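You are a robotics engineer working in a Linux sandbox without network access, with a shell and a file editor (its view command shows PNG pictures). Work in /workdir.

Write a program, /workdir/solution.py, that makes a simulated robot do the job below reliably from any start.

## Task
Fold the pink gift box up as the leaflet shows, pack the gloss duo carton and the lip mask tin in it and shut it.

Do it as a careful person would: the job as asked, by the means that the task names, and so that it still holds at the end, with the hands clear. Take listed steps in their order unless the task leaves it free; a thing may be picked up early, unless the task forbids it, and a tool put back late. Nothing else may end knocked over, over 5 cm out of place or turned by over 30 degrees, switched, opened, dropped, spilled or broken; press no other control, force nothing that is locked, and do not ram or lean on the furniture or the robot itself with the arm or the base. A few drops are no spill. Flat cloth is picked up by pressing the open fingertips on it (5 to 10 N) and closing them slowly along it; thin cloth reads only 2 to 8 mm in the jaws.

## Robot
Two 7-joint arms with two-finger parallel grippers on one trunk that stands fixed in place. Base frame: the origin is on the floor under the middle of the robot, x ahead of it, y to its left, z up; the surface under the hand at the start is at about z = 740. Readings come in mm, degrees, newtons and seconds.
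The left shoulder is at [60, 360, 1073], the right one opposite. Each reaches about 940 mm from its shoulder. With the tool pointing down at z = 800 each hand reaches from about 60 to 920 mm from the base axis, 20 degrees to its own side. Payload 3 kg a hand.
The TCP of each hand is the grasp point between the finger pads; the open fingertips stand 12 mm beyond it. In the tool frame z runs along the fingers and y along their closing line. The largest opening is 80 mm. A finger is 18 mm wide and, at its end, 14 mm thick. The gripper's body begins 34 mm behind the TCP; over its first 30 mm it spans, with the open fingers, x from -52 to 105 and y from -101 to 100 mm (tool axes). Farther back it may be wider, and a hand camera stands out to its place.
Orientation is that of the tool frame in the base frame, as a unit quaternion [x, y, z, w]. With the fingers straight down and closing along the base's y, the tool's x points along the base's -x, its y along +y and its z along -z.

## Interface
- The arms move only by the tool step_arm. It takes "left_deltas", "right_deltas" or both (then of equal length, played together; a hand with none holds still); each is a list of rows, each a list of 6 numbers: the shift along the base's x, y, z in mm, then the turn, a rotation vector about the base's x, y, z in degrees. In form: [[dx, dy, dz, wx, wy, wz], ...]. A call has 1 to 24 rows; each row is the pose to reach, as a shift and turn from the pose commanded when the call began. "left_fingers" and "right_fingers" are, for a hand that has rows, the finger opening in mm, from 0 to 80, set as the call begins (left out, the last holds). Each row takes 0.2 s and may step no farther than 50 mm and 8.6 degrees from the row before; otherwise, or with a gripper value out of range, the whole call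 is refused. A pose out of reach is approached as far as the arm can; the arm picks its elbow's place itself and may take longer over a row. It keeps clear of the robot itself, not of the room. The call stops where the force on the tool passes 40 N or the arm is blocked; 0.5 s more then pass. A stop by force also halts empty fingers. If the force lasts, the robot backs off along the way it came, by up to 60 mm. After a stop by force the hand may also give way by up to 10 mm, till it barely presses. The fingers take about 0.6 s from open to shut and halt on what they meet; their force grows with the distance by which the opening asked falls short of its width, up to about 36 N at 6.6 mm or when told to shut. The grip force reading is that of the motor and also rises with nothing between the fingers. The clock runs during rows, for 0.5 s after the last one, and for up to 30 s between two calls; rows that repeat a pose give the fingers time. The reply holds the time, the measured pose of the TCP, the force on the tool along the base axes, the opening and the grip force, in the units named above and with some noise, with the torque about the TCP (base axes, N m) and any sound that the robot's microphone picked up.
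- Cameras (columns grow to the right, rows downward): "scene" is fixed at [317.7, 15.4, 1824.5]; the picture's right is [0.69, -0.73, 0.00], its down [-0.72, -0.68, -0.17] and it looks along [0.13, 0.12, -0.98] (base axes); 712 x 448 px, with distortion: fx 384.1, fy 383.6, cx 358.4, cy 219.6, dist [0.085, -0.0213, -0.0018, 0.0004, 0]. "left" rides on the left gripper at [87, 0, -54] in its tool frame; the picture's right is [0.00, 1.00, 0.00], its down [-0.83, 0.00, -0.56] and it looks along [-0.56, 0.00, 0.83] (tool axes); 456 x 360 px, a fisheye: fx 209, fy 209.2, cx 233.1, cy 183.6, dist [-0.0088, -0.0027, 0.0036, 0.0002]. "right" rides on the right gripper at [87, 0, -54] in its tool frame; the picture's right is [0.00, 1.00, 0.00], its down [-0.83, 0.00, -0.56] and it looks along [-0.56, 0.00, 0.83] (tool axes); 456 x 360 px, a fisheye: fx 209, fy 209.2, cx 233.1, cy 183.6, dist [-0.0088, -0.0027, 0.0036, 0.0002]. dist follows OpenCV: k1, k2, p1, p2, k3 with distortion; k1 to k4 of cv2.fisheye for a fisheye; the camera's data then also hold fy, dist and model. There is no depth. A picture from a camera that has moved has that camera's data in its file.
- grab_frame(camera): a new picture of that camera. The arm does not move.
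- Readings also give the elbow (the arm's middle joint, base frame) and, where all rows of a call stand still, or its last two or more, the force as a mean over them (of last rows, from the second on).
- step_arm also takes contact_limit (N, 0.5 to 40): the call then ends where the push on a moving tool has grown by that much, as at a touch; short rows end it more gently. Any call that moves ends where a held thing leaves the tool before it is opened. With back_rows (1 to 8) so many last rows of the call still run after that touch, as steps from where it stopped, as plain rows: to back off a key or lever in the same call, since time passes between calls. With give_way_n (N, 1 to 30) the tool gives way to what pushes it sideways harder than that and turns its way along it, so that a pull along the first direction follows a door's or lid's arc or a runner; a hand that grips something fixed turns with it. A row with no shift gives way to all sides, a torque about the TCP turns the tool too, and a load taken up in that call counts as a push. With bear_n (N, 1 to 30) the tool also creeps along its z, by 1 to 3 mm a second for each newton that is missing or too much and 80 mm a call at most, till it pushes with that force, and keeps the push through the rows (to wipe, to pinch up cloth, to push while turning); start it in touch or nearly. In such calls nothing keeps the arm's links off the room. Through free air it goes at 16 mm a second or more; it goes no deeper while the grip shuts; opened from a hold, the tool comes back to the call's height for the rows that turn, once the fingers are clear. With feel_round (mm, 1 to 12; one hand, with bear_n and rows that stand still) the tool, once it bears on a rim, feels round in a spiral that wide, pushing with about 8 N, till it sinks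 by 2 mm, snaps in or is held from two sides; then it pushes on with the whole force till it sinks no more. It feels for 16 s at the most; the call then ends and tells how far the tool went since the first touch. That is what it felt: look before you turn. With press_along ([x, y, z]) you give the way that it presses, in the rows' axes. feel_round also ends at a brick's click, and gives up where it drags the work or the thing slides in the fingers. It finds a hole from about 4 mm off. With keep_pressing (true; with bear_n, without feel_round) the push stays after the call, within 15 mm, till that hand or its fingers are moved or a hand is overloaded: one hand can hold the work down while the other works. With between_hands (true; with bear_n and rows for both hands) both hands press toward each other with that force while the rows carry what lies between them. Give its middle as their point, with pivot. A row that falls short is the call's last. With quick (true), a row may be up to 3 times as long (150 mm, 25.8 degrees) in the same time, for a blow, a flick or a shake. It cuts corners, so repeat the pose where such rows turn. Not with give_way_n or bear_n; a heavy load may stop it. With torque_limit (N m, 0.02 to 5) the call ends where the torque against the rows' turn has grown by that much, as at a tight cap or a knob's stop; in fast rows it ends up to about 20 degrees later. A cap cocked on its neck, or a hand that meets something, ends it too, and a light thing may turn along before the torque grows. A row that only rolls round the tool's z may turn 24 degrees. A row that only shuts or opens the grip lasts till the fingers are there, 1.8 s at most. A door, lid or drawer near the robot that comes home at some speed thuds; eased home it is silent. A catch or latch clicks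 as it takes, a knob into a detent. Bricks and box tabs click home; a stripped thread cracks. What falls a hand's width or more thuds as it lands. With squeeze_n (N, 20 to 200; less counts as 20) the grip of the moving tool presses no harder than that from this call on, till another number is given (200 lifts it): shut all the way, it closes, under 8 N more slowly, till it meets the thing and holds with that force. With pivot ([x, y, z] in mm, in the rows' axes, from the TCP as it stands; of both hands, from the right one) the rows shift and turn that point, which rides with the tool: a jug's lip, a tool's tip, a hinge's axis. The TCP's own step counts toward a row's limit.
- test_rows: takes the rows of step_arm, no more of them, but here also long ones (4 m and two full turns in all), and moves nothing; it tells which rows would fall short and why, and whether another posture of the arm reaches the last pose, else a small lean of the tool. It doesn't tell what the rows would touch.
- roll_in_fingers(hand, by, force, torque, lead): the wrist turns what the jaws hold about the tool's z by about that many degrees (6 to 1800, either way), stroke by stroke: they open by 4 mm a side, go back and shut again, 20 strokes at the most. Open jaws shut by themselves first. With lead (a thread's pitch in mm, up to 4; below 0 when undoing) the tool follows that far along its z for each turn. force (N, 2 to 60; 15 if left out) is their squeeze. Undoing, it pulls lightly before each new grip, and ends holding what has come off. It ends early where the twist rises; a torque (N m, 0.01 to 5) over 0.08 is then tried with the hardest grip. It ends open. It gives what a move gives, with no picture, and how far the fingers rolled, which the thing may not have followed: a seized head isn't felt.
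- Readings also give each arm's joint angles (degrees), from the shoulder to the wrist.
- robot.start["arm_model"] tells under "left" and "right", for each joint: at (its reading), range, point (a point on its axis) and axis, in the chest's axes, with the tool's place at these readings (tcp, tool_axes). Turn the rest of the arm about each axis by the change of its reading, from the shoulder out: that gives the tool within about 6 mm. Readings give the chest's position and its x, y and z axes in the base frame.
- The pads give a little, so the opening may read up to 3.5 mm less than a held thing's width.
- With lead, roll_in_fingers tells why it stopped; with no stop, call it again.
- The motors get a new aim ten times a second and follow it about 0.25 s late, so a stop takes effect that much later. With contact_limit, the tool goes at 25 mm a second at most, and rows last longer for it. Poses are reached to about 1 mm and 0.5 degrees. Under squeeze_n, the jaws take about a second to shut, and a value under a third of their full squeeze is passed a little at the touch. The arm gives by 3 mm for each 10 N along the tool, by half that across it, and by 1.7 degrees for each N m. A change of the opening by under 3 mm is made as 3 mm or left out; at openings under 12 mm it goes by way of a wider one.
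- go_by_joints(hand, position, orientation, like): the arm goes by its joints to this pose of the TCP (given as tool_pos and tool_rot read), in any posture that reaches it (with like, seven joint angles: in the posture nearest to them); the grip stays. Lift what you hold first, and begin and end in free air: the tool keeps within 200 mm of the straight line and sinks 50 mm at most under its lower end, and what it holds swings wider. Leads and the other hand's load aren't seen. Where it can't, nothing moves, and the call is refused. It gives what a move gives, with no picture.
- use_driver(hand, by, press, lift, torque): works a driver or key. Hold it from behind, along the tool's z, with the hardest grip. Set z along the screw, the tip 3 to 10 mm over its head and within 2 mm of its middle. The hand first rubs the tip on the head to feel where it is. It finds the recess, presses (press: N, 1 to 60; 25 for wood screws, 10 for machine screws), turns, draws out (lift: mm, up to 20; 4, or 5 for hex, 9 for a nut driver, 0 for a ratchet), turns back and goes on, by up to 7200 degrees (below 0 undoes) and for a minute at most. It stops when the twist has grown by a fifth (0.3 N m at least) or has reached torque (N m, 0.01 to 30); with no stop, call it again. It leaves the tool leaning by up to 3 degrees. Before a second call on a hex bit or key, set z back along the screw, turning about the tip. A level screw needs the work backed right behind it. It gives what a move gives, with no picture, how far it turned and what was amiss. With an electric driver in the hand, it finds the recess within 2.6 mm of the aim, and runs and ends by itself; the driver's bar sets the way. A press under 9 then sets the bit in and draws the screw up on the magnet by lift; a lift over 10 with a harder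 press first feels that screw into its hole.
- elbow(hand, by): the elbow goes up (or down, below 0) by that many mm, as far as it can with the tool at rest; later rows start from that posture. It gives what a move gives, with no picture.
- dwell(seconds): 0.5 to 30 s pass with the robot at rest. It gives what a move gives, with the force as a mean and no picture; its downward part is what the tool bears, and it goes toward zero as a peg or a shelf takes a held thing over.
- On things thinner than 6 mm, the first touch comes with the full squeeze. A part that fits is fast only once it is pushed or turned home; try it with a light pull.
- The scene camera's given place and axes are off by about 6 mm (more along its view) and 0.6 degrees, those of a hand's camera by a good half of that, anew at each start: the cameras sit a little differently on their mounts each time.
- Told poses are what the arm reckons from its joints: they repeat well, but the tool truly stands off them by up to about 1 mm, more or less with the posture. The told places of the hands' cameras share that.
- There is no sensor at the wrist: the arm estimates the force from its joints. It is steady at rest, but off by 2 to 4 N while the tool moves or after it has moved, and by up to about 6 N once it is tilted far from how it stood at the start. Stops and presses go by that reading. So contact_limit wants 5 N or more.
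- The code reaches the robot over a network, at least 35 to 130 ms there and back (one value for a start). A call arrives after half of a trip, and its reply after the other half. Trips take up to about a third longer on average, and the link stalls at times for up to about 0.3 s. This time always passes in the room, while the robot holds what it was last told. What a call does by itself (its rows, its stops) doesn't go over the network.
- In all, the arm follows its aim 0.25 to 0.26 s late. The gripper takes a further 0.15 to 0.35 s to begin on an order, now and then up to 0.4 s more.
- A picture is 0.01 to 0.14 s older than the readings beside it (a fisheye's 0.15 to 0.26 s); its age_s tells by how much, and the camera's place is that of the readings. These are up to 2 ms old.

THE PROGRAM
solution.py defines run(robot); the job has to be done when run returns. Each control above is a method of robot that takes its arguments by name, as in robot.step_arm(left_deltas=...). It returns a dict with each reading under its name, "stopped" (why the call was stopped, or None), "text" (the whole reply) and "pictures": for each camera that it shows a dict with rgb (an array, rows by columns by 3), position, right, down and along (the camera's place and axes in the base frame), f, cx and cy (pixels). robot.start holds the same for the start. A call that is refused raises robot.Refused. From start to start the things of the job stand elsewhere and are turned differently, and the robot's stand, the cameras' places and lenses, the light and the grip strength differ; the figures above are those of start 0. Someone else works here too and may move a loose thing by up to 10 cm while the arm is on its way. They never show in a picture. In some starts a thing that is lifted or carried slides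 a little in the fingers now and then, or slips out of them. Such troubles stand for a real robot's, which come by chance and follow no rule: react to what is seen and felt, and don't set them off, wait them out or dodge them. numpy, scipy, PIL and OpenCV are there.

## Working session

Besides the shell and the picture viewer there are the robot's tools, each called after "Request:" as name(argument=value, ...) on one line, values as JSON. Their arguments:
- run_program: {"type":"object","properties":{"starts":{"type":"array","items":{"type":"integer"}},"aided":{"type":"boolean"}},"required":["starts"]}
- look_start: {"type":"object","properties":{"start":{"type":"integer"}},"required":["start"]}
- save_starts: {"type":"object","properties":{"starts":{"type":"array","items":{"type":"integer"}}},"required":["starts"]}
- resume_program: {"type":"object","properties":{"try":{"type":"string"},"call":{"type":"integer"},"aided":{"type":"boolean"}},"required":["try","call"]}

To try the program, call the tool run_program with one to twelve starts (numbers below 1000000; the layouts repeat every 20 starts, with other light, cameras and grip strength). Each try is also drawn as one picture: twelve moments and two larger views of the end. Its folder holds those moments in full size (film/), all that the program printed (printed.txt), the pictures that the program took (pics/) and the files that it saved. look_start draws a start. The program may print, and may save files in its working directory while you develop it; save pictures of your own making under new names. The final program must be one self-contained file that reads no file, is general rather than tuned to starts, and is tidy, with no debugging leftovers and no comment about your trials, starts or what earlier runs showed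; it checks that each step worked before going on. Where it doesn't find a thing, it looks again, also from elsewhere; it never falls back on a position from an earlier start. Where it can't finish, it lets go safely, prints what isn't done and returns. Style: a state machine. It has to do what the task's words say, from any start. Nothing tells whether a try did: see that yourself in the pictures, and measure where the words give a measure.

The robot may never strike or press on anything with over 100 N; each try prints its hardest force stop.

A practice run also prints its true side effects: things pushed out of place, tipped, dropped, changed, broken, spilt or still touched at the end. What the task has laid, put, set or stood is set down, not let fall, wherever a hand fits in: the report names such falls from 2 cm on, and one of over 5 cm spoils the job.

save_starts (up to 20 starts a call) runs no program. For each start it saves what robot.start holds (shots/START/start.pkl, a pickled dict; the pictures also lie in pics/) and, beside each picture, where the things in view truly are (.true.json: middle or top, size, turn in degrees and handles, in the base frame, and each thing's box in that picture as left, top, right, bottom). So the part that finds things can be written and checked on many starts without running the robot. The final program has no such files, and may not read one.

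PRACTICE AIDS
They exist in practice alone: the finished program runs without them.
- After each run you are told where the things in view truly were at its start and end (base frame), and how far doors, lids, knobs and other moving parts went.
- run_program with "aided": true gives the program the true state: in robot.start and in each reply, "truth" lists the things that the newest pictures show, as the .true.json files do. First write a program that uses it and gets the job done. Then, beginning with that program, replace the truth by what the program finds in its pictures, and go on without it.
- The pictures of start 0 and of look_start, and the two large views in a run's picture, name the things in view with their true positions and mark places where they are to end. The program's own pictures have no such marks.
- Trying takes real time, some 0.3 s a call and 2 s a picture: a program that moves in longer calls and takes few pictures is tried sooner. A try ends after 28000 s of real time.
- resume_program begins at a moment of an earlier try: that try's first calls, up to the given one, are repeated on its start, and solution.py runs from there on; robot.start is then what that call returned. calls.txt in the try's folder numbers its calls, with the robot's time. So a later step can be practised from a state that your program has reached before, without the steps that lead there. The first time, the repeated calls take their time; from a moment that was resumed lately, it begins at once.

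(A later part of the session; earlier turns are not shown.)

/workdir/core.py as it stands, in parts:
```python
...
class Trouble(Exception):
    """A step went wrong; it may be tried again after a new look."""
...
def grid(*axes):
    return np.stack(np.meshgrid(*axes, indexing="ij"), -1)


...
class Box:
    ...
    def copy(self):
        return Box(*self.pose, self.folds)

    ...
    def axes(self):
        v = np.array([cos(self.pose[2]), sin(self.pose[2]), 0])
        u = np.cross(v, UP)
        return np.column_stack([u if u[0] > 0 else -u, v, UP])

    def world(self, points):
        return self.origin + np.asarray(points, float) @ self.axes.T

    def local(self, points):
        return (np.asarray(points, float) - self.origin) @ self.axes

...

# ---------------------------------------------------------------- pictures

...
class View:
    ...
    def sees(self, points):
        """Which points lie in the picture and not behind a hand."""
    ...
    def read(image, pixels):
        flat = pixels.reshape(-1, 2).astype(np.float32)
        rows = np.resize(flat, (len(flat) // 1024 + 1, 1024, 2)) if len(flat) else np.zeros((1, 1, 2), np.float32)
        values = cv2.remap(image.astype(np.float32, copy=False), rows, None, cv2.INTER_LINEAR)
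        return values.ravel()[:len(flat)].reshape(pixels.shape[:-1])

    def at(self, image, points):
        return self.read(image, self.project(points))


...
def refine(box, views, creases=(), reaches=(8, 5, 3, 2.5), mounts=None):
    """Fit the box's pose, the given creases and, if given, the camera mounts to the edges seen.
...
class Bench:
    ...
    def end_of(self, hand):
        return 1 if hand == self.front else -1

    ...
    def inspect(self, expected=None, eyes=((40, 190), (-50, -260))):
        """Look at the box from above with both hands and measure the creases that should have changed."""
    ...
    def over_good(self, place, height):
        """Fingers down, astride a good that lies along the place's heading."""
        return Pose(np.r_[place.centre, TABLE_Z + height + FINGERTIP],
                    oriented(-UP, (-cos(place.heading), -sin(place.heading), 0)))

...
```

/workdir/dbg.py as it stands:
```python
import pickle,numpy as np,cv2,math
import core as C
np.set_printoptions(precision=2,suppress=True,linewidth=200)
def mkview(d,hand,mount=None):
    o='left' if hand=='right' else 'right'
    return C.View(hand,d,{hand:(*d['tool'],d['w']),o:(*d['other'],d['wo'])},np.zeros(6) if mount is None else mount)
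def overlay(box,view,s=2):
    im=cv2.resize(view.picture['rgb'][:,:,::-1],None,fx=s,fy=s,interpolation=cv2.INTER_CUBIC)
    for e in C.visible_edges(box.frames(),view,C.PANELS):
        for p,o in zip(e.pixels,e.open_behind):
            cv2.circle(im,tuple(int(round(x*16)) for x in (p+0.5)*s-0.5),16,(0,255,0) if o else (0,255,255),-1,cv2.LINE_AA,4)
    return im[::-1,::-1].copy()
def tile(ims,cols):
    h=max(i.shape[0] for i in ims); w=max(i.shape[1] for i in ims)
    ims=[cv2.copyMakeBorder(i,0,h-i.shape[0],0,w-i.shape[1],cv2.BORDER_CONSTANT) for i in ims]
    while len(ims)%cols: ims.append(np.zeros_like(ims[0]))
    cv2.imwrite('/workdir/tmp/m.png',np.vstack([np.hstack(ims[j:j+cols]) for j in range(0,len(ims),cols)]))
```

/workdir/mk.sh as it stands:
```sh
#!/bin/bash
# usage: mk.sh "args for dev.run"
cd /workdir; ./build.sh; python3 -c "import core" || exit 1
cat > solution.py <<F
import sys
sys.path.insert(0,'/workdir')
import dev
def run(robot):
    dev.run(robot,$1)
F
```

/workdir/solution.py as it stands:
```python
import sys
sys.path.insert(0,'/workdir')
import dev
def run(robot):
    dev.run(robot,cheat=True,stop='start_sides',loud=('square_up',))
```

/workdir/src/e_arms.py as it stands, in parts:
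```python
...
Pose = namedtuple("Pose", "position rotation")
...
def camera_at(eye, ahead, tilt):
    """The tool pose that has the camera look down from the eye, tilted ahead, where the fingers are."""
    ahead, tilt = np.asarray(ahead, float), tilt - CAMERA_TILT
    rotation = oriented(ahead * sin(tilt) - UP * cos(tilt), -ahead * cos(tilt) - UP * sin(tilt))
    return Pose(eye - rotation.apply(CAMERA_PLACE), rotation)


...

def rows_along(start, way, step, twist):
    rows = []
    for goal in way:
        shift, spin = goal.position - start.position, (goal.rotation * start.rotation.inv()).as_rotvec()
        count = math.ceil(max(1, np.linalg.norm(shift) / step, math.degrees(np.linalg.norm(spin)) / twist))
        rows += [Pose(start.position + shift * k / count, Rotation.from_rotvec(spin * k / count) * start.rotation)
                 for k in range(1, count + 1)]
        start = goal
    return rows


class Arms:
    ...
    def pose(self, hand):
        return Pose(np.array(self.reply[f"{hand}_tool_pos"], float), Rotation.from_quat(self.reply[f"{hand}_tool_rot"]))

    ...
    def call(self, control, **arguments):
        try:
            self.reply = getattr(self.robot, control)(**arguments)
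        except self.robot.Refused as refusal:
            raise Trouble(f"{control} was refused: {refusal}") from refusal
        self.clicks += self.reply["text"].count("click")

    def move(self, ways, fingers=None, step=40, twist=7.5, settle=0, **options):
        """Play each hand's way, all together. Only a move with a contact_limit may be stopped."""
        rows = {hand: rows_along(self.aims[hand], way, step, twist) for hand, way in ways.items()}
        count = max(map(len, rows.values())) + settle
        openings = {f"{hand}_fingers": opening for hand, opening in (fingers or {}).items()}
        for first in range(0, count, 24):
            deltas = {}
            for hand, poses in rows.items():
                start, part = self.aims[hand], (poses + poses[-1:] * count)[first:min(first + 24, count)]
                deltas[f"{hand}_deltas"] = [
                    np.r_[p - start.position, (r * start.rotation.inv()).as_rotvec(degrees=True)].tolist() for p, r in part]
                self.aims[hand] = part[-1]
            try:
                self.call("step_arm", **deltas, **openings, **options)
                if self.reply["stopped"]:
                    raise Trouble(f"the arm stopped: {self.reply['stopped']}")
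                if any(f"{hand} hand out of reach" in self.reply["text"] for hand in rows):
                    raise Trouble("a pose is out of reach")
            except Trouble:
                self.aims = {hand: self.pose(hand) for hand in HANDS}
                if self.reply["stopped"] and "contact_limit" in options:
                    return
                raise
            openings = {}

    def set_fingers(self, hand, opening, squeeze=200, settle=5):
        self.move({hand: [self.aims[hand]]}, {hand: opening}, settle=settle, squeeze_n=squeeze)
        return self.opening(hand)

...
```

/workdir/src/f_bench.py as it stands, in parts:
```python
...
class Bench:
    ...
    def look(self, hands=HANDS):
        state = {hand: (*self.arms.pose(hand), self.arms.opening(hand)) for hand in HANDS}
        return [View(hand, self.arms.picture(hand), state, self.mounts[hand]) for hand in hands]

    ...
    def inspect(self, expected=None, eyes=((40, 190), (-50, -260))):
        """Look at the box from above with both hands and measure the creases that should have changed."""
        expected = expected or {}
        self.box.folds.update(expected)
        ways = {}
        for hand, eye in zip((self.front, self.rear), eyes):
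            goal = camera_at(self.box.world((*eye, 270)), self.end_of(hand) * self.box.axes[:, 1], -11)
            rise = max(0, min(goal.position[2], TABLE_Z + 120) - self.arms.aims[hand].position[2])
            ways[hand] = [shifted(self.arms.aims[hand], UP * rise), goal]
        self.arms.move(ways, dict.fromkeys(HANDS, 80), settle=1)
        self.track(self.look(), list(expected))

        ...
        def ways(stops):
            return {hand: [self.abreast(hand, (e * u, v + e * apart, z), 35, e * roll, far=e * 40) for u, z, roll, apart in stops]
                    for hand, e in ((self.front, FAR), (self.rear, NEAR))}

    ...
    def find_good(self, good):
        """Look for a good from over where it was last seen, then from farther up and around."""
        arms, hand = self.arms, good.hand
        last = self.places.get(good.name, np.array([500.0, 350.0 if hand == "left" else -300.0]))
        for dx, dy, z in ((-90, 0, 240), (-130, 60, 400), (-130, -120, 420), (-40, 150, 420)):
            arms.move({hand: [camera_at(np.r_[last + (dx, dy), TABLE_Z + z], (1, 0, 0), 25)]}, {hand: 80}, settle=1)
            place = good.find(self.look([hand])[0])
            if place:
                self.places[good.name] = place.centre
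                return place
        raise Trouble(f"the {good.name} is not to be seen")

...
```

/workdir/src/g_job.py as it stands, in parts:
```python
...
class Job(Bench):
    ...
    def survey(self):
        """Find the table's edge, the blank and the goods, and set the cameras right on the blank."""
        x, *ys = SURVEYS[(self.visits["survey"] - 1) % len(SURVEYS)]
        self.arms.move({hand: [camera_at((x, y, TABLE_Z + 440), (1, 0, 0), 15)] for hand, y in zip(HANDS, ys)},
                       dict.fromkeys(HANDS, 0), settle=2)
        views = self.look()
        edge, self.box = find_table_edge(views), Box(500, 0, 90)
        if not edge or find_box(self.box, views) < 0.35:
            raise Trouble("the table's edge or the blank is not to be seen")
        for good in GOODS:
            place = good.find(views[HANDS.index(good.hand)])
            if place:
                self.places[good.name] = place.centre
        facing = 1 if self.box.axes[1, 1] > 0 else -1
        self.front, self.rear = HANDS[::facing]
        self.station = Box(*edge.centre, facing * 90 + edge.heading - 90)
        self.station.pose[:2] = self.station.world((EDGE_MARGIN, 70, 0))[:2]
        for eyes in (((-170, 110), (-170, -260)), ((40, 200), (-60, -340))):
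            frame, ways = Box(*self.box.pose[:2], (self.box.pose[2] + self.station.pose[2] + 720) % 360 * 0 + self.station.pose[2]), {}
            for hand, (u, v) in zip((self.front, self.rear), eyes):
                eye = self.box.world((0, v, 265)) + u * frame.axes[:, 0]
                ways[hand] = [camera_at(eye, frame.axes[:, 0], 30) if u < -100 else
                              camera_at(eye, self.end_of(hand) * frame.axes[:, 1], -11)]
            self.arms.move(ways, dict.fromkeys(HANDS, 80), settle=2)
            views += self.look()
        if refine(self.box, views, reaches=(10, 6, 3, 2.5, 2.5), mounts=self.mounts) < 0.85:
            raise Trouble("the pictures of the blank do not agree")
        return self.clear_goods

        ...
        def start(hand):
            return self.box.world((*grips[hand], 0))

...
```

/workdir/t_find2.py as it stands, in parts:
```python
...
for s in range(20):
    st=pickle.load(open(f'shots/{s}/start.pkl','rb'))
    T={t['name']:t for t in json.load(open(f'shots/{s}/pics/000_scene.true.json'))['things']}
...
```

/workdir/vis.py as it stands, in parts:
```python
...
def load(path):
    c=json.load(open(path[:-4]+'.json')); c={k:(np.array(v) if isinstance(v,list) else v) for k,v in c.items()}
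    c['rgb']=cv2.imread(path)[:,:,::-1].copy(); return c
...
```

Request:
run_program(starts=[8], aided=true)

```text
start 8: the program ran to its end; ended at 8 s after 4 calls; force stops 0; side effects: none; picture: runs/051_start8/film.png
truly, at the start (base frame, mm): pink gift box middle [497.0, -68.0, 741.0], turned 146.0 degrees; gloss duo carton middle [466.0, 305.0, 749.0], turned -9.0 degrees; pink gift box inside top [496.0, -70.0, 743.0], turned 146.0 degrees; lip mask tin middle [434.0, -423.0, 749.0], turned -82.0 degrees; pink gift box inner wall middle [584.0, 60.0, 741.0], turned to 0.0 degrees (shut 90.0, open 0.0); pink gift box wall top middle [570.0, 39.0, 741.0], turned to -0.0 degrees (shut 90.0, open 0.0); pink gift box left back ear middle [533.0, -218.0, 741.0], turned to 0.0 degrees (shut 90.0, open 0.0); pink gift box front wall middle [555.0, 18.0, 741.0], turned to -0.0 degrees (shut 90.0, open 0.0); gift box leaflet middle [826.0, -31.0, 873.0], turned -74.0 degrees; pink gift box left lid wing middle [467.0, -297.0, 741.0], turned to 0.0 degrees (shut 90.0, open 0.0); pink gift box right front ear middle [462.0, 84.0, 741.0], turned to -0.0 degrees (shut 90.0, open 0.0); pink gift box left side middle [591.0, -132.0, 741.0], turned to 0.0 degrees (shut 90.0, open 0.0); pink gift box left front ear middle [651.0, -44.0, 741.0], turned to -0.0 degrees (shut 90.0, open 0.0); pink gift box back wall middle [438.0, -155.0, 741.0], turned to -0.0 degrees (shut 90.0, open 0.0); pink gift box lid middle [382.0, -237.0, 741.0], turned to 0.0 degrees (shut 90.0, open 0.0); pink gift box right side middle [402.0, -4.0, 741.0], turned to 0.0 degrees (shut 90.0, open 0.0)
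truly, at the end (base frame, mm): pink gift box middle [497.0, -68.0, 741.0], turned 146.0 degrees; gloss duo carton middle [466.0, 305.0, 749.0], turned -9.0 degrees; pink gift box inside top [496.0, -70.0, 743.0], turned 146.0 degrees; lip mask tin middle [434.0, -423.0, 749.0], turned -82.0 degrees; pink gift box lid flap middle [329.0, -315.0, 741.0], turned to 0.0 degrees (shut 90.0, open 0.0); pink gift box right lid wing middle [295.0, -180.0, 741.0], turned to 0.0 degrees (shut 90.0, open 0.0); pink gift box right front ear middle [462.0, 84.0, 741.0], turned to -0.0 degrees (shut 90.0, open 0.0); pink gift box lid middle [382.0, -237.0, 741.0], turned to 0.0 degrees (shut 90.0, open 0.0); pink gift box right side middle [402.0, -4.0, 741.0], turned to 0.0 degrees (shut 90.0, open 0.0); pink gift box front wall middle [555.0, 18.0, 741.0], turned to -0.0 degrees (shut 90.0, open 0.0); pink gift box wall top middle [570.0, 39.0, 741.0], turned to -0.0 degrees (shut 90.0, open 0.0); pink gift box inner wall middle [584.0, 60.0, 741.0], turned to 0.0 degrees (shut 90.0, open 0.0); pink gift box left lid wing middle [467.0, -297.0, 741.0], turned to 0.0 degrees (shut 90.0, open 0.0); pink gift box right back ear middle [344.0, -90.0, 741.0], turned to 0.0 degrees (shut 90.0, open 0.0); pink gift box back wall middle [438.0, -155.0, 741.0], turned to -0.0 degrees (shut 90.0, open 0.0); pink gift box left front ear middle [651.0, -44.0, 741.0], turned to -0.0 degrees (shut 90.0, open 0.0)
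truly, parts that move: pink gift box inner wall turns from 90 (shut) to 0 (open) degrees: 0 at the start, 0 to 0 on the way, 0 at the end; pink gift box wall top turns from 90 (shut) to 0 (open) degrees: -0 at the start, -0 to -0 on the way, -0 at the end; pink gift box left back ear turns from 90 (shut) to 0 (open) degrees: 0 at the start, 0 to 0 on the way, 0 at the end; pink gift box front wall turns from 90 (shut) to 0 (open) degrees: -0 at the start, -0 to -0 on the way, -0 at the end; pink gift box left lid wing turns from 90 (shut) to 0 (open) degrees: 0 at the start, 0 to 0 on the way, 0 at the end; pink gift box right front ear turns from 90 (shut) to 0 (open) degrees: -0 at the start, -0 to -0 on the way, -0 at the end; pink gift box left side turns from 90 (shut) to 0 (open) degrees: 0 at the start, 0 to 0 on the way, 0 at the end; pink gift box left front ear turns from 90 (shut) to 0 (open) degrees: -0 at the start, -0 to -0 on the way, -0 at the end
[0] t=0 survey [0. 0. 0.]
   # 4 ['right hand out of reach, approached as far as the arm can: row 6 (row 6: joint 2, 4 at its end (1 is at the shoulder); short by 8.0 mm and 1.0 degrees)']
4 Traceback (most recent call last):
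  File "/workdir/dev.py", line 76, in run
    try: job.run(first)
         ~~~~~~~^^^^^^^
  File "/workdir/core.py", line 1063, in run
    state = self.enter(state)
  File "/workdir/dev.py", line 67, in enter
    return super().enter(state)
           ~~~~~~~~~~~~~^^^^^^^
  File "/workdir/core.py", line 1066, in enter
    return state()
  File "/workdir/core.py", line 789, in survey
    self.arms.move(ways, dict.fromkeys(HANDS, 80), settle=2)
    ~~~~~~~~~~~~~~^^^^^^^^^^^^^^^^^^^^^^^^^^^^^^^^^^^^^^^^^^
  File "/workdir/core.py", line 507, in move
    raise Trouble("a pose is out of reach")
core.Trouble: a pose is out of reach
```

```bash
cd /workdir; python3 - <<'E'
s=open('src/g_job.py').read()
old=s[s.index("        for eyes in (((-170, 110)"):s.index("        if refine(self.box, views, reaches=(10, 6, 3")]
s=s.replace(old,'''        u, v = self.station.axes.T[:2]
        middle = self.station.world((0, self.station.local(self.box.origin)[1], 265))
        for front, rear in (((-100 * u + 110 * v, u, 25), (-100 * u - 250 * v, u, 25)),
                            ((60 * u + 200 * v, v, -11), (-30 * u - 320 * v, -v, -11))):
            self.arms.move({hand: [camera_at(middle + eye, ahead, tilt)] for hand, (eye, ahead, tilt) in
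                            ((self.front, front), (self.rear, rear))}, dict.fromkeys(HANDS, 80), settle=2, leeway=150)
            views += self.look()
''')
open('src/g_job.py','w').write(s)
s=open('src/e_arms.py').read()
old=s[s.index("    def move(self"):s.index("    def set_fingers")]
s=s.replace(old,'''    def move(self, ways, fingers=None, step=40, twist=7.5, settle=0, leeway=12, **options):
        """Play each hand's way, all together. Only a move with a contact_limit may be stopped."""
        rows = {hand: rows_along(self.aims[hand], way, step, twist) for hand, way in ways.items()}
        count = max(map(len, rows.values())) + settle
        openings = {f"{hand}_fingers": opening for hand, opening in (fingers or {}).items()}
        for first in range(0, count, 24):
            parts = {hand: (poses + poses[-1:] * count)[first:min(first + 24, count)] for hand, poses in rows.items()}
            deltas = {f"{hand}_deltas": [difference(self.aims[hand], pose) for pose in part] for hand, part in parts.items()}
            self.call("step_arm", **deltas, **({} if first else openings), **options)
            if self.reply["stopped"]:
                self.aims = {hand: self.pose(hand) for hand in HANDS}
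                if "contact_limit" in options:
                    return
                raise Trouble(f"the arm stopped: {self.reply['stopped']}")
            short = [hand for hand in parts if f"{hand} hand out of reach" in self.reply["text"]]
            self.aims.update({hand: self.pose(hand) if hand in short else part[-1] for hand, part in parts.items()})
            if any(np.linalg.norm(self.aims[hand].position - parts[hand][-1].position) > leeway for hand in short):
                raise Trouble("a pose is out of reach")

''')
s=s.replace('''def rows_along(''','''def difference(start, goal):
    """The shift and the turn from one pose to another, as step_arm takes them."""
    return np.r_[goal.position - start.position, (goal.rotation * start.rotation.inv()).as_rotvec(degrees=True)].tolist()


def rows_along(''')
s=s.replace('''        shift, spin = goal.position - start.position, (goal.rotation * start.rotation.inv()).as_rotvec()
        count = math.ceil(max(1, np.linalg.norm(shift) / step, math.degrees(np.linalg.norm(spin)) / twist))
        rows += [Pose(start.position + shift * k / count, Rotation.from_rotvec(spin * k / count) * start.rotation)
                 for k in range(1, count + 1)]''','''        shift, spin = np.reshape(difference(start, goal), (2, 3))
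        count = math.ceil(max(1, np.linalg.norm(shift) / step, np.linalg.norm(spin) / twist))
        rows += [Pose(start.position + k * shift, Rotation.from_rotvec(k * spin, degrees=True) * start.rotation)
                 for k in np.linspace(0, 1, count + 1)[1:]]''')
open('src/e_arms.py','w').write(s)
s=open('src/f_bench.py').read()
s=s.replace("self.arms.move(ways, dict.fromkeys(HANDS, 80), settle=1)\n        self.track","self.arms.move(ways, dict.fromkeys(HANDS, 80), settle=1, leeway=150)\n        self.track")
s=s.replace("(1, 0, 0), 25)]}, {hand: 80}, settle=1)","(1, 0, 0), 25)]}, {hand: 80}, settle=1, leeway=150)")
s=s.replace("((-90, 0, 240), (-130, 60, 400), (-130, -120, 420), (-40, 150, 420))","((-60, 0, 240), (-80, 60, 400), (-80, -120, 420), (-20, 150, 420))")
open('src/f_bench.py','w').write(s)
E
grep -n "SHORT" -r runs/*/printed.txt | head -5; ./mk.sh "cheat=True,stop='start_sides',loud=('square_up',)"
```

```text
runs/003_start0/printed.txt:54:SHORT right [-15.8   0.3   6. ]
runs/003_start0/printed.txt:60:SHORT right [-24.8  -0.1   0.5]
runs/003_start0/printed.txt:66:SHORT right [-36.6  -0.3  -0.2]
runs/003_start0/printed.txt:72:SHORT right [-47.2   0.4  -0.1]
runs/013_start0/printed.txt:10:SHORT right [-2.6  0.4 23.5]
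```

Request:
run_program(starts=[8], aided=true)

```text
start 8: the program ran to its end; ended at 54 s after 39 calls; force stops 1, the hardest at 40 N; side effects: gift box is still touched; gift box lid is still touched; picture: runs/052_start8/film.png
truly, at the start (base frame, mm): pink gift box middle [497.0, -68.0, 741.0], turned 146.0 degrees; gloss duo carton middle [466.0, 305.0, 749.0], turned -9.0 degrees; pink gift box inside top [496.0, -70.0, 743.0], turned 146.0 degrees; lip mask tin middle [434.0, -423.0, 749.0], turned -82.0 degrees; pink gift box inner wall middle [584.0, 60.0, 741.0], turned to 0.0 degrees (shut 90.0, open 0.0); pink gift box wall top middle [570.0, 39.0, 741.0], turned to -0.0 degrees (shut 90.0, open 0.0); pink gift box left back ear middle [533.0, -218.0, 741.0], turned to 0.0 degrees (shut 90.0, open 0.0); pink gift box front wall middle [555.0, 18.0, 741.0], turned to -0.0 degrees (shut 90.0, open 0.0); gift box leaflet middle [826.0, -31.0, 873.0], turned -74.0 degrees; pink gift box left lid wing middle [467.0, -297.0, 741.0], turned to 0.0 degrees (shut 90.0, open 0.0); pink gift box right front ear middle [462.0, 84.0, 741.0], turned to -0.0 degrees (shut 90.0, open 0.0); pink gift box left side middle [591.0, -132.0, 741.0], turned to 0.0 degrees (shut 90.0, open 0.0); pink gift box left front ear middle [651.0, -44.0, 741.0], turned to -0.0 degrees (shut 90.0, open 0.0); pink gift box back wall middle [438.0, -155.0, 741.0], turned to -0.0 degrees (shut 90.0, open 0.0); pink gift box lid middle [382.0, -237.0, 741.0], turned to 0.0 degrees (shut 90.0, open 0.0); pink gift box right side middle [402.0, -4.0, 741.0], turned to 0.0 degrees (shut 90.0, open 0.0)
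truly, at the end (base frame, mm): pink gift box middle [489.0, -56.0, 741.0], turned 148.0 degrees; gloss duo carton middle [372.0, 338.0, 749.0], turned 0.0 degrees; pink gift box inside top [488.0, -58.0, 743.0], turned 148.0 degrees; pink gift box lid middle [380.0, -228.0, 741.0], turned to -0.0 degrees (shut 90.0, open 0.0); pink gift box front wall middle [545.0, 32.0, 741.0], turned to 0.0 degrees (shut 90.0, open 0.0); pink gift box wall top middle [559.0, 54.0, 742.0], turned to 0.0 degrees (shut 90.0, open 0.0); pink gift box back wall middle [433.0, -144.0, 741.0], turned to 0.0 degrees (shut 90.0, open 0.0); pink gift box inner wall middle [572.0, 75.0, 742.0], turned to 0.0 degrees (shut 90.0, open 0.0); pink gift box lid flap middle [330.0, -308.0, 742.0], turned to 0.2 degrees (shut 90.0, open 0.0); pink gift box left lid wing middle [467.0, -286.0, 742.0], turned to 0.2 degrees (shut 90.0, open 0.0); pink gift box right lid wing middle [290.0, -175.0, 742.0], turned to 0.2 degrees (shut 90.0, open 0.0); pink gift box left front ear middle [642.0, -27.0, 742.0], turned to 0.0 degrees (shut 90.0, open 0.0); pink gift box right front ear middle [450.0, 95.0, 742.0], turned to 0.0 degrees (shut 90.0, open 0.0); pink gift box left side middle [585.0, -117.0, 742.0], turned to 0.1 degrees (shut 90.0, open 0.0); pink gift box right side middle [392.0, 5.0, 742.0], turned to 0.1 degrees (shut 90.0, open 0.0); pink gift box left back ear middle [530.0, -205.0, 742.0], turned to 0.0 degrees (shut 90.0, open 0.0)
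truly, parts that move: pink gift box inner wall turns from 90 (shut) to 0 (open) degrees: 0 at the start, 0 to 0 on the way, 0 at the end; pink gift box wall top turns from 90 (shut) to 0 (open) degrees: -0 at the start, -0 to -0 on the way, 0 at the end; pink gift box left back ear turns from 90 (shut) to 0 (open) degrees: 0 at the start, 0 to 0 on the way, 0 at the end; pink gift box front wall turns from 90 (shut) to 0 (open) degrees: -0 at the start, -0 to -0 on the way, 0 at the end; pink gift box left lid wing turns from 90 (shut) to 0 (open) degrees: 0 at the start, 0 to 0.2 on the way, 0.2 at the end; pink gift box right front ear turns from 90 (shut) to 0 (open) degrees: -0 at the start, -0 to -0 on the way, 0 at the end; pink gift box left side turns from 90 (shut) to 0 (open) degrees: 0 at the start, 0 to 0.1 on the way, 0.1 at the end; pink gift box left front ear turns from 90 (shut) to 0 (open) degrees: -0 at the start, -0 to -0 on the way, 0 at the end
[0] t=0 survey [0. 0. 0.]
[9] t=12 clear_goods [495.9 -67.6  55.8]
   # 18 ["stopped in row 5 (left hand): the force on the tool changed by as much as was asked; the commanded pose now lies on the row's line, as far along as the tool got"]
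[20] t=32 clear_goods [495.9 -67.6  55.8]
[24] t=37 square_up [495.9 -67.6  55.8]
   # 25 ['right hand out of reach, approached as far as the arm can: row 14 (row 14: joint 4 at its end (1 is at the shoulder); short by 10.0 mm and 6.0 degrees)']
     25 F [ 39. 205. 161.] [-1.  3.  0.] w80 L [   6. -286.  161.] [ 2. -1. -2.] w80
     28 F [ 5. 54. 81.] [-2.  2. -1.] w0 L [  -5. -193.   80.] [ 3.  1. -1.] w0
     31 F [ 5. 54. 11.] [-2.  1.  0.] w0 L [  -5. -193.   80.] [ 2. -0. -1.] w0
     32 F [ 5. 54.  6.] [-1. -1.  4.] w0 L [  -5. -193.   80.] [ 2. -0. -0.] w0
     33 F [ 5. 54.  6.] [-3. -1.  8.] w0 L [  -5. -193.   80.] [ 2. -0. -0.] w0
     34 F [ 5. 54.  6.] [-3. -1.  8.] w0 L [  -5. -193.   80.] [ 2. -0. -0.] w0
     35 F [ 5. 54.  6.] [-4. -1. 10.] w0 L [  -5. -193.   80.] [ 2. -0. -0.] w0
     36 F [ 5. 54.  6.] [-2.  0.  9.] w0 L [  -5. -193.   11.] [ 0.  0. -1.] w0
     37 F [ 5. 54.  6.] [-1.  0.  8.] w0 L [  -5. -194.    6.] [ 1. -0.  5.] w0
     38 F [ 5. 54.  6.] [-1.  0.  8.] w0 L [  -5. -194.    6.] [-0.  0.  8.] w0
   # 39 ['stopped in row 4 (right hand): the force on the tool passed its limit at 40 N (the readings are from after the stop); the commanded pose is now the measured one']
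     39 F [-10.  59.   7.] [-0. -0.  1.] w0 L [  -8. -186.    6.] [ 1. -0. -2.] w6
39 ()
  File "/workdir/core.py", line 814, in square_up
    self.drag(grips)
    ~~~~~~~~~^^^^^^^
  File "/workdir/core.py", line 832, in drag
    self.arms.move({hand: [shifted(self.arms.aims[hand], k * shift) for k in steps] for hand, shift in shifts.items()}, settle=1)
    ~~~~~~~~~~~~~~^^^^^^^^^^^^^^^^^^^^^^^^^^^^^^^^^^^^^^^^^^^^^^^^^^^^^^^^^^^^^^^^^^^^^^^^^^^^^^^^^^^^^^^^^^^^^^^^^^^^^^^^^^^^^^^
  File "/workdir/core.py", line 508, in move
    raise Trouble(f"the arm stopped: {self.reply['stopped']}")
core.Trouble: the arm stopped: stopped in row 4 (right hand): the force on the tool passed its limit at 40 N (the readings are from after the stop); the commanded pose is now the measured one
```

```bash
cd /workdir; tail -5 runs/052_start8/calls.txt | cut -c1-900; grep -l "drag" runs/*/solution.py; python3 - <<'E'
import pickle
st=pickle.load(open('shots/0/start.pkl','rb'))
import pprint; pprint.pprint(st['arm_model'],width=200,compact=True)
E
```

```text
35 49.6 s step_arm
36 50.7 s step_arm
37 52.0 s step_arm
38 53.0 s step_arm
39 54.3 s step_arm
runs/013_start0/solution.py
{'left': {'at': [-2.13, -3.67, -0.11, 123.2, -0.01, 60.5, -2.25],
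          'axis': [[0.0, 0.0, -1.0], [-0.0372, 0.9993, 0.0], [0.064, 0.0024, -0.9979], [-0.0392, 0.9992, -0.0001], [-0.8695, -0.034, 0.4927], [-0.0391, 0.9992, 0.0], [0.0003, 0.0, 1.0]],
          'point': [[60.0, 360.0, 0.0], [60.0, 360.0, 0.0], [39.8, 359.2, 315.4], [122.0, 362.5, 320.6], [496.5, 377.1, 203.2], [496.5, 377.1, 203.2], [584.4, 380.6, 96.2]],
          'range': [[-164.0, 164.0], [-99.0, 99.0], [-164.0, 164.0], [6.0, 174.0], [-164.0, 164.0], [-33.0, 179.0], [-209.0, 119.0]],
          'slides': [False, False, False, False, False, False, False],
          'tcp': [584.4, 380.6, -3.8],
          'tool_axes': [[-1.0, 0.0001, 0.0003], [0.0001, 1.0, 0.0], [-0.0003, 0.0, -1.0]]},
 'right': {'at': [10.09, 15.74, 4.55, 103.7, -1.48, 60.57, 15.1],
           'axis': [[0.0, 0.0, 1.0], [-0.1752, 0.9845, 0.0], [0.267, 0.0475, 0.9625], [-0.2498, 0.968, 0.0215], [0.841, 0.228, -0.4906], [-0.2621, 0.965, -0.0009], [0.0011, -0.0006, -1.0]],
           'point': [[60.0, -360.0, 0.0], [60.0, -360.0, 0.0], [144.4, -345.0, 304.2], [221.2, -324.7, 281.9], [583.7, -228.5, 165.3], [583.7, -228.5, 165.3], [668.7, -205.5, 58.4]],
           'range': [[-164.0, 164.0], [-99.0, 99.0], [-164.0, 164.0], [6.0, 174.0], [-164.0, 164.0], [-33.0, 179.0], [-209.0, 119.0]],
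           'slides': [False, False, False, False, False, False, False],
           'tcp': [668.8, -205.6, -41.6],
           'tool_axes': [[-1.0, -0.0016, -0.0011], [-0.0016, 1.0, -0.0006], [0.0011, -0.0006, -1.0]]}}
```

View /workdir/runs/052_start8/film.png

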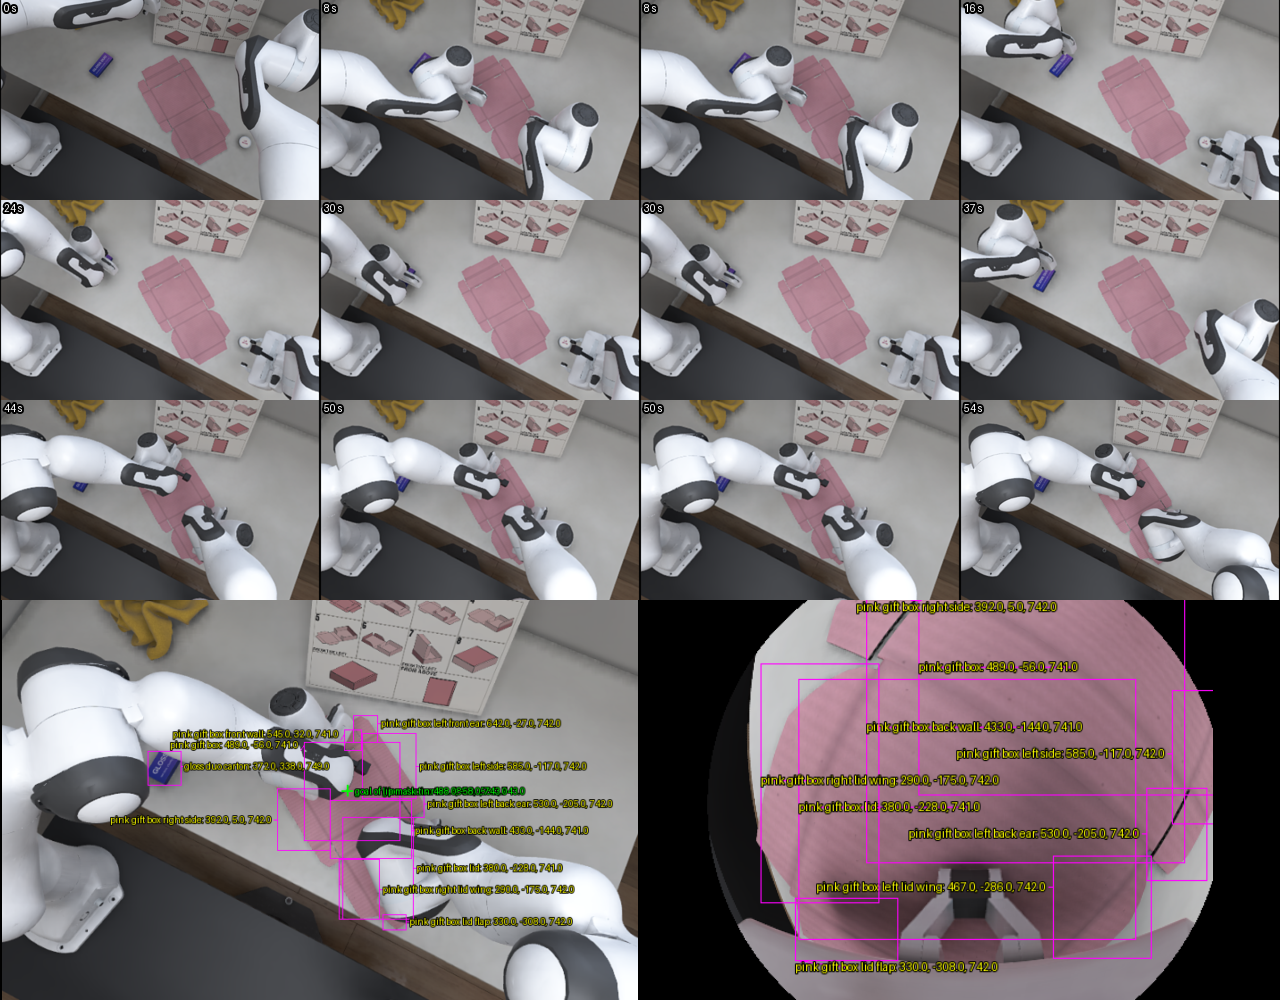

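```bash
cd /workdir; cat > kin.py <<'E'
import pickle,numpy as np,cv2,math
from scipy.spatial.transform import Rotation as R
M=pickle.load(open('/workdir/shots/0/start.pkl','rb'))['arm_model']
CH=np.array([0,0,1073.])
def fk(h,q):
    m=M[h]; Rm=np.eye(3); t=np.zeros(3); ax=[];pt=[]
    for a,p,d in zip(m['axis'],m['point'],np.radians(q-np.array(m['at']))):
        a=np.array(a); a/=np.linalg.norm(a); p=np.array(p); ax.append(Rm@a); pt.append(Rm@p+t)
        r=cv2.Rodrigues(a*d)[0]; t=t+Rm@(p-r@p); Rm=Rm@r
    return Rm@m['tcp']+t+CH,Rm@np.array(m['tool_axes']).T,np.array(ax),np.array(pt)+CH
def ik(h,q,P,Rt,iters=30,gain=1.0):
    rg=np.array(M[h]['range']); q=q.copy()
    for i in range(iters):
        p,Rm,ax,pt=fk(h,q)
        e=np.r_[(P-p)/300,cv2.Rodrigues(Rt@Rm.T)[0].ravel()]
        J=np.r_[np.cross(ax,p-pt).T/300,ax.T]
        Ji=J.T@np.linalg.inv(J@J.T+1e-4*np.eye(6))
        lo,hi=q-rg[:,0],rg[:,1]-q
        g=np.exp(-lo/15)-np.exp(-hi/15)
        dq=Ji@e+(np.eye(7)-Ji@J)@g*0.3*gain*(i<iters-4)
        dq*=min(1,0.3/abs(dq).max()); q=np.clip(q+np.degrees(dq),rg[:,0],rg[:,1])
    p,Rm,ax,pt=fk(h,q)
    return q,np.linalg.norm(P-p)+300*np.linalg.norm(cv2.Rodrigues(Rt@Rm.T)[0]),np.minimum(q-rg[:,0],rg[:,1]-q),pt[3]
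E
cat > t_kin.py <<'E'
import sys,numpy as np,kin,core as C
np.set_printoptions(precision=0,suppress=True,linewidth=200)
class FakeArms(C.Arms):
    def __init__(s):
        s.q={h:np.array(kin.M[h]['at']) for h in C.HANDS}; s.clicks=0; s.rec={}
        s.aims={h:C.Pose(kin.fk(h,s.q[h])[0],C.Rotation.from_matrix(kin.fk(h,s.q[h])[1])) for h in C.HANDS}
    def pose(s,h): return s.aims[h]
    def move(s,ways,fingers=None,**k):
        for h,w in ways.items():
            for p in C.rows_along(s.aims[h],w,60,20):
                s.q[h],e,m,el=kin.ik(h,s.q[h],p.position,p.rotation.as_matrix(),12)
                if e>2: s.q[h],e,m,el=kin.ik(h,s.q[h],p.position,p.rotation.as_matrix(),40)
                r=s.rec.setdefault(h,[0,999,0,None]); r[0]=max(r[0],e)
                if m.min()<r[1]: r[1:]=m.min(),m.argmin()+1,job.box.local(p.position)
            s.aims[h]=w[-1]
    def set_fingers(s,h,o,**k): return 9
    def wait(s,t): pass
class J(C.Job):
    def __init__(s): s.arms=FakeArms(); s.places={}
    def look(s,h=None): return []
    def track(s,*a): return 0
    def press(s,h,f,n): s.arms.move({h:[f(0)]})
    def require(s,*a): pass
    def find_good(s,g): return C.Place(s.box.world((-85,270 if s.end_of(g.hand)>0 else -470,0))[:2],0)
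    def pick(s,g,p): s.arms.move({g.hand:[s.over_good(p,75),s.over_good(p,6)]})
import builtins; pr=print; C.print=lambda *a:None
for arg in sys.argv[1:]:
    x,y,m=map(float,arg.split(','))
    job=J(); job.box=C.Box(x,y*m,90*m); job.front,job.rear=C.HANDS[::int(m)]; st=job.start_sides; job.inspect(); o=''
    while st:
        n=st.__name__; job.arms.rec={}; st=st()
        for h,r in job.arms.rec.items():
            if r[1]<12 or r[0]>2: o+=f"\n   {n} {'F' if h==job.front else 'L'} err{r[0]:.0f} m{r[1]:.0f} j{r[2]} {r[3]}"
    print(arg,o)
E
time python3 t_kin.py 402,70,1 402,70,-1 402,170,1 440,70,1 560,70,1 560,70,-1
```

```text
402,70,1 
   start_sides L err0 m5 j4 [ -50. -283.  170.]
   fold_sides L err0 m4 j4 [ -50. -283.  170.]
   fold_back_ears L err0 m4 j4 [ -50. -283.  170.]
   fold_front_ears L err0 m4 j4 [ -50. -283.  170.]
   fold_front_ears F err0 m0 j4 [-120.  122.  100.]
   start_roll L err0 m4 j4 [ -50. -283.  170.]
   start_roll F err0 m10 j4 [ -0. 175. 120.]
   crease_roll L err0 m4 j4 [ -50. -283.  170.]
   raise_front L err0 m4 j4 [ -50. -283.  170.]
   lock_front L err0 m4 j4 [ -50. -283.  170.]
   start_wings L err0 m1 j4 [ -96. -270.  117.]
   fold_wings L err0 m2 j4 [ -78. -261.  133.]
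   fold_flap L err0 m5 j4 [ -50. -283.  170.]
   raise_back L err0 m12 j4 [ -70. -293.  141.]
   pack F err0 m3 j4 [-85. 270.  87.]
   pack L err233 m0 j6 [-162.  -44.   30.]
   bend_lid L err103 m0 j6 [ -25. -389.  136.]
   shut_lid L err134 m0 j6 [   0. -177.  216.]
402,70,-1 
   start_sides L err0 m5 j4 [ -50. -283.  170.]
   fold_sides L err0 m4 j4 [ -50. -283.  170.]
   fold_back_ears L err0 m4 j4 [ -50. -283.  170.]
   fold_front_ears L err0 m4 j4 [ -50. -283.  170.]
   fold_front_ears F err0 m0 j4 [-120.  122.  100.]
   start_roll L err0 m4 j4 [ -50. -283.  170.]
   start_roll F err0 m10 j4 [ -0. 175. 120.]
   crease_roll L err0 m4 j4 [ -50. -283.  170.]
   raise_front L err0 m4 j4 [ -50. -283.  170.]
   lock_front L err0 m4 j4 [ -50. -283.  170.]
   start_wings L err0 m1 j4 [ -96. -270.  117.]
   fold_wings L err0 m2 j4 [ -78. -261.  133.]
   fold_flap L err0 m5 j4 [ -50. -283.  170.]
   raise_back L err0 m12 j4 [ -70. -293.  141.]
   pack L err310 m0 j6 [-162.  -42.   30.]
   pack F err0 m3 j4 [-85. 270.  87.]
   bend_lid L err103 m0 j6 [ -25. -389.  136.]
   shut_lid L err134 m0 j6 [   0. -177.  216.]
402,170,1 
   start_sides L err0 m11 j4 [ -50. -283.  170.]
   fold_sides L err0 m11 j4 [ -50. -283.  170.]
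   fold_back_ears L err0 m11 j4 [ -50. -283.  170.]
   fold_front_ears L err0 m11 j4 [ -50. -283.  170.]
   fold_front_ears F err110 m0 j4 [-120.  122.  100.]
   start_roll L err0 m11 j4 [ -50. -283.  170.]
   start_roll F err0 m8 j4 [ -0. 169.  94.]
   crease_roll L err0 m11 j4 [ -50. -283.  170.]
   crease_roll F err0 m9 j4 [ -0. 127. 120.]
   raise_front L err0 m11 j4 [ -50. -283.  170.]
   raise_front F err0 m10 j4 [ -0. 139.  77.]
   lock_front L err0 m11 j4 [ -50. -283.  170.]
   start_wings L err0 m11 j4 [ -73. -276.  144.]
   fold_wings L err0 m11 j4 [ -50. -283.  170.]
   fold_flap F err0 m11 j4 [ -0.  78. 122.]
   fold_flap L err0 m11 j4 [ -50. -283.  170.]
   raise_back F err0 m11 j4 [ -0.  78. 122.]
   pack F err0 m5 j4 [-85. 270.  87.]
   pack L err403 m0 j6 [-162. -150.   30.]
   bend_lid L err58 m0 j6 [ -25. -389.  136.]
   shut_lid L err231 m0 j6 [   0. -177.  216.]
440,70,1 
   start_sides L err0 m12 j4 [ -50. -283.  170.]
   fold_sides L err0 m11 j4 [ -50. -283.  170.]
   fold_back_ears L err0 m11 j4 [ -64. -238.  160.]
   fold_front_ears L err0 m11 j4 [ -50. -283.  170.]
   fold_front_ears F err0 m5 j4 [-120.  122.  100.]
   start_roll L err0 m11 j4 [ -50. -283.  170.]
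   crease_roll L err0 m11 j4 [ -50. -283.  170.]
   raise_front L err0 m11 j4 [ -50. -283.  170.]
   lock_front L err0 m11 j4 [ -50. -283.  170.]
   start_wings L err0 m6 j4 [ -96. -270.  117.]
   fold_wings L err0 m8 j4 [ -78. -261.  133.]
   fold_flap L err0 m11 j4 [ -50. -283.  170.]
   pack F err0 m9 j4 [-85. 270.  87.]
   pack L err0 m8 j4 [-162. -470.   30.]
   bend_lid L err124 m0 j1 [ -0.  14. 133.]
   shut_lid L err0 m2 j1 [  0. -59.  66.]
560,70,1 
560,70,-1 /workdir/kin.py:21: RuntimeWarning: divide by zero encountered in scalar divide
  dq*=min(1,0.3/abs(dq).max()); q=np.clip(q+np.degrees(dq),rg[:,0],rg[:,1])

real	0m15.818s
user	0m15.826s
sys	0m0.070s
```

```bash
cd /workdir; cat > t_edge.py <<'E'
from dbg import *
import json
from scipy.spatial.transform import Rotation as R
ims=[]
for s in range(20):
    st=pickle.load(open(f'shots/{s}/start.pkl','rb')); T={}
    for c in ('scene','left','right'):
        for t in json.load(open(f'shots/{s}/pics/000_{c}.true.json'))['things']: T[t['name']]=t
    p=st['pictures']['scene']
    G=C.grid(np.arange(1000,150,-2.5),np.arange(700,-700,-2.5),[740.])[:,:,0]
    ax=np.column_stack([p[k] for k in('right','down','along')]); X=((G-p['position'])@ax).reshape(-1,3)
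    px=cv2.projectPoints(X,np.zeros(3),np.zeros(3),np.array([[p['f'],0,p['cx']],[0,p['fy'],p['cy']],[0,0,1]]),np.array(p['dist']))[0].reshape(*G.shape[:2],2).astype(np.float32)
    im=cv2.remap(p['rgb'][:,:,::-1].copy(),px,None,cv2.INTER_LINEAR)
    prof=np.median(im[:,200:360].mean(2),1); i=np.argmax(prof[200:-6]-prof[206:])+203; e=G[i,0,0]
    for x in range(200,1000,100): cv2.line(im,(0,int((1000-x)/2.5)),(560,int((1000-x)/2.5)),(0,255,255) if x==700 else (90,90,90),1)
    cv2.putText(im,str(s),(5,25),0,0.9,(0,255,0),2)
    ims.append(cv2.resize(im,None,fx=0.7,fy=0.7,interpolation=cv2.INTER_AREA))
    L=T.get('gift box leaflet')
    print(s,e,T['pink gift box']['centre'][0]-e,L and (L['centre'],L['yaw'],L['centre'][0]-96-e))
tile(ims,5)
E
python3 t_edge.py
```

```text
0 357.5 183.5 None
1 307.5 231.5 None
2 297.5 236.5 ([812.0, 153.0, 873.0], -96.0, np.float64(418.5))
3 360.0 166.0 ([894.0, 74.0, 873.0], -83.0, np.float64(438.0))
4 250.0 211.0 None
5 255.0 219.0 None
6 352.5 259.5 None
7 345.0 268.0 None
8 247.5 249.5 ([826.0, -31.0, 873.0], -74.0, np.float64(482.5))
9 300.0 202.0 None
10 242.5 254.5 ([804.0, 152.0, 873.0], -85.0, np.float64(465.5))
11 300.0 200.0 None
12 295.0 210.0 ([819.0, 32.0, 873.0], -90.0, np.float64(428.0))
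13 250.0 254.0 ([782.0, 11.0, 873.0], -102.0, np.float64(436.0))
14 397.5 220.5 None
15 250.0 176.0 ([746.0, 128.0, 873.0], -81.0, np.float64(400.0))
16 295.0 282.0 None
17 257.5 212.5 None
18 237.5 269.5 None
19 397.5 214.5 None
```

View /workdir/tmp/m.png

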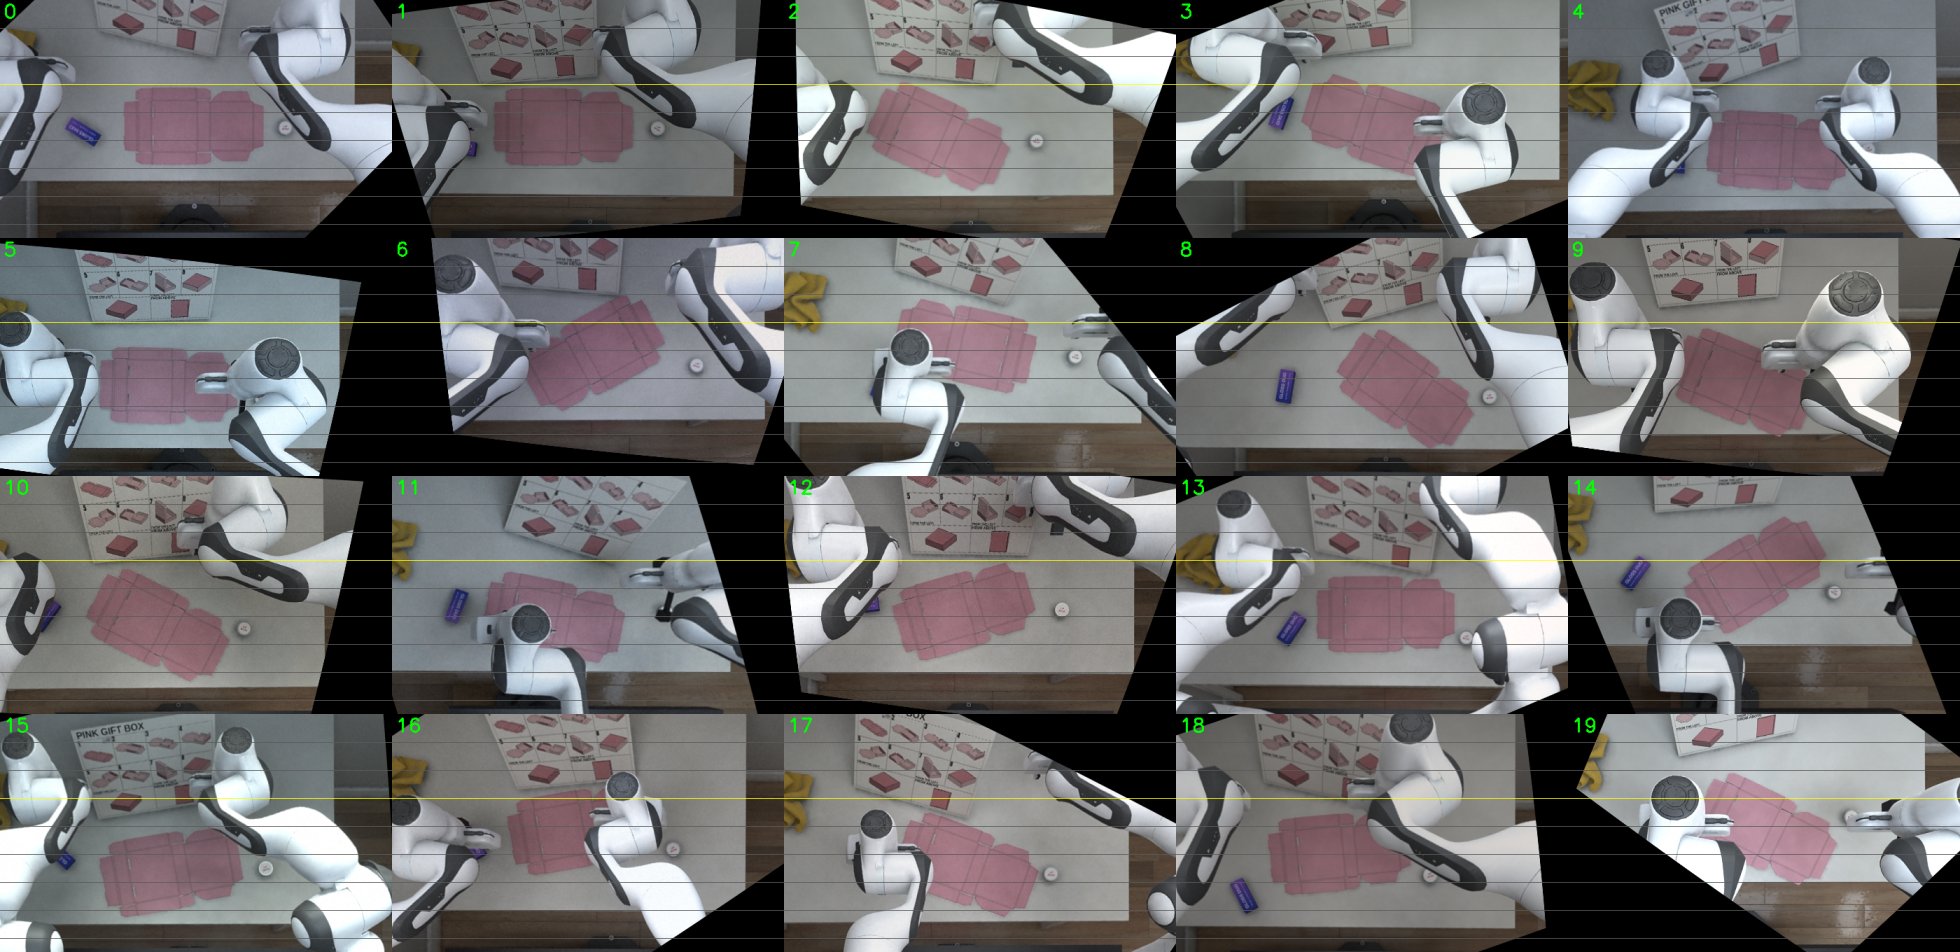

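```bash
cd /workdir; cat > t_leaf.py <<'E'
from dbg import *
ims=[]
for f in ('049_start101','049_start107','049_start116','048_start113'):
    D=pickle.load(open(f'runs/{f}/data.pkl','rb')); T=D['truth2']; b=T['pink gift box']
    G=C.grid(np.arange(1000,300,-2.5),np.arange(500,-400,-2.5),[740.])[:,:,0]
    for keys in (('survey',),('survey','home','std')):
        views=[mkview(D[k+'_'+h],h) for k in keys for h in C.HANDS if k+'_'+h in D]
        tot=0;cnt=0;least=9
        for v in views:
            dark=cv2.morphologyEx(v.light,cv2.MORPH_BLACKHAT,np.ones((7,7)))
            s=v.sees(G); d=v.at(dark,G); tot=tot+d*s; cnt=cnt+s
        m=tot/np.maximum(cnt,1)
        ims.append(cv2.cvtColor(np.uint8(np.clip(m*1000,0,255)),cv2.COLOR_GRAY2BGR))
        print(f,np.percentile(m[cnt>0],[20,50,80]))
tile(ims,4)
E
python3 t_leaf.py
```

```text
049_start101 [0.   0.   0.01]
049_start101 [0.   0.   0.02]
049_start107 [0.   0.   0.01]
049_start107 [0.   0.01 0.01]
049_start116 [0.   0.   0.01]
049_start116 [0.   0.   0.02]
048_start113 [0.   0.   0.01]
048_start113 [0.   0.   0.01]
```

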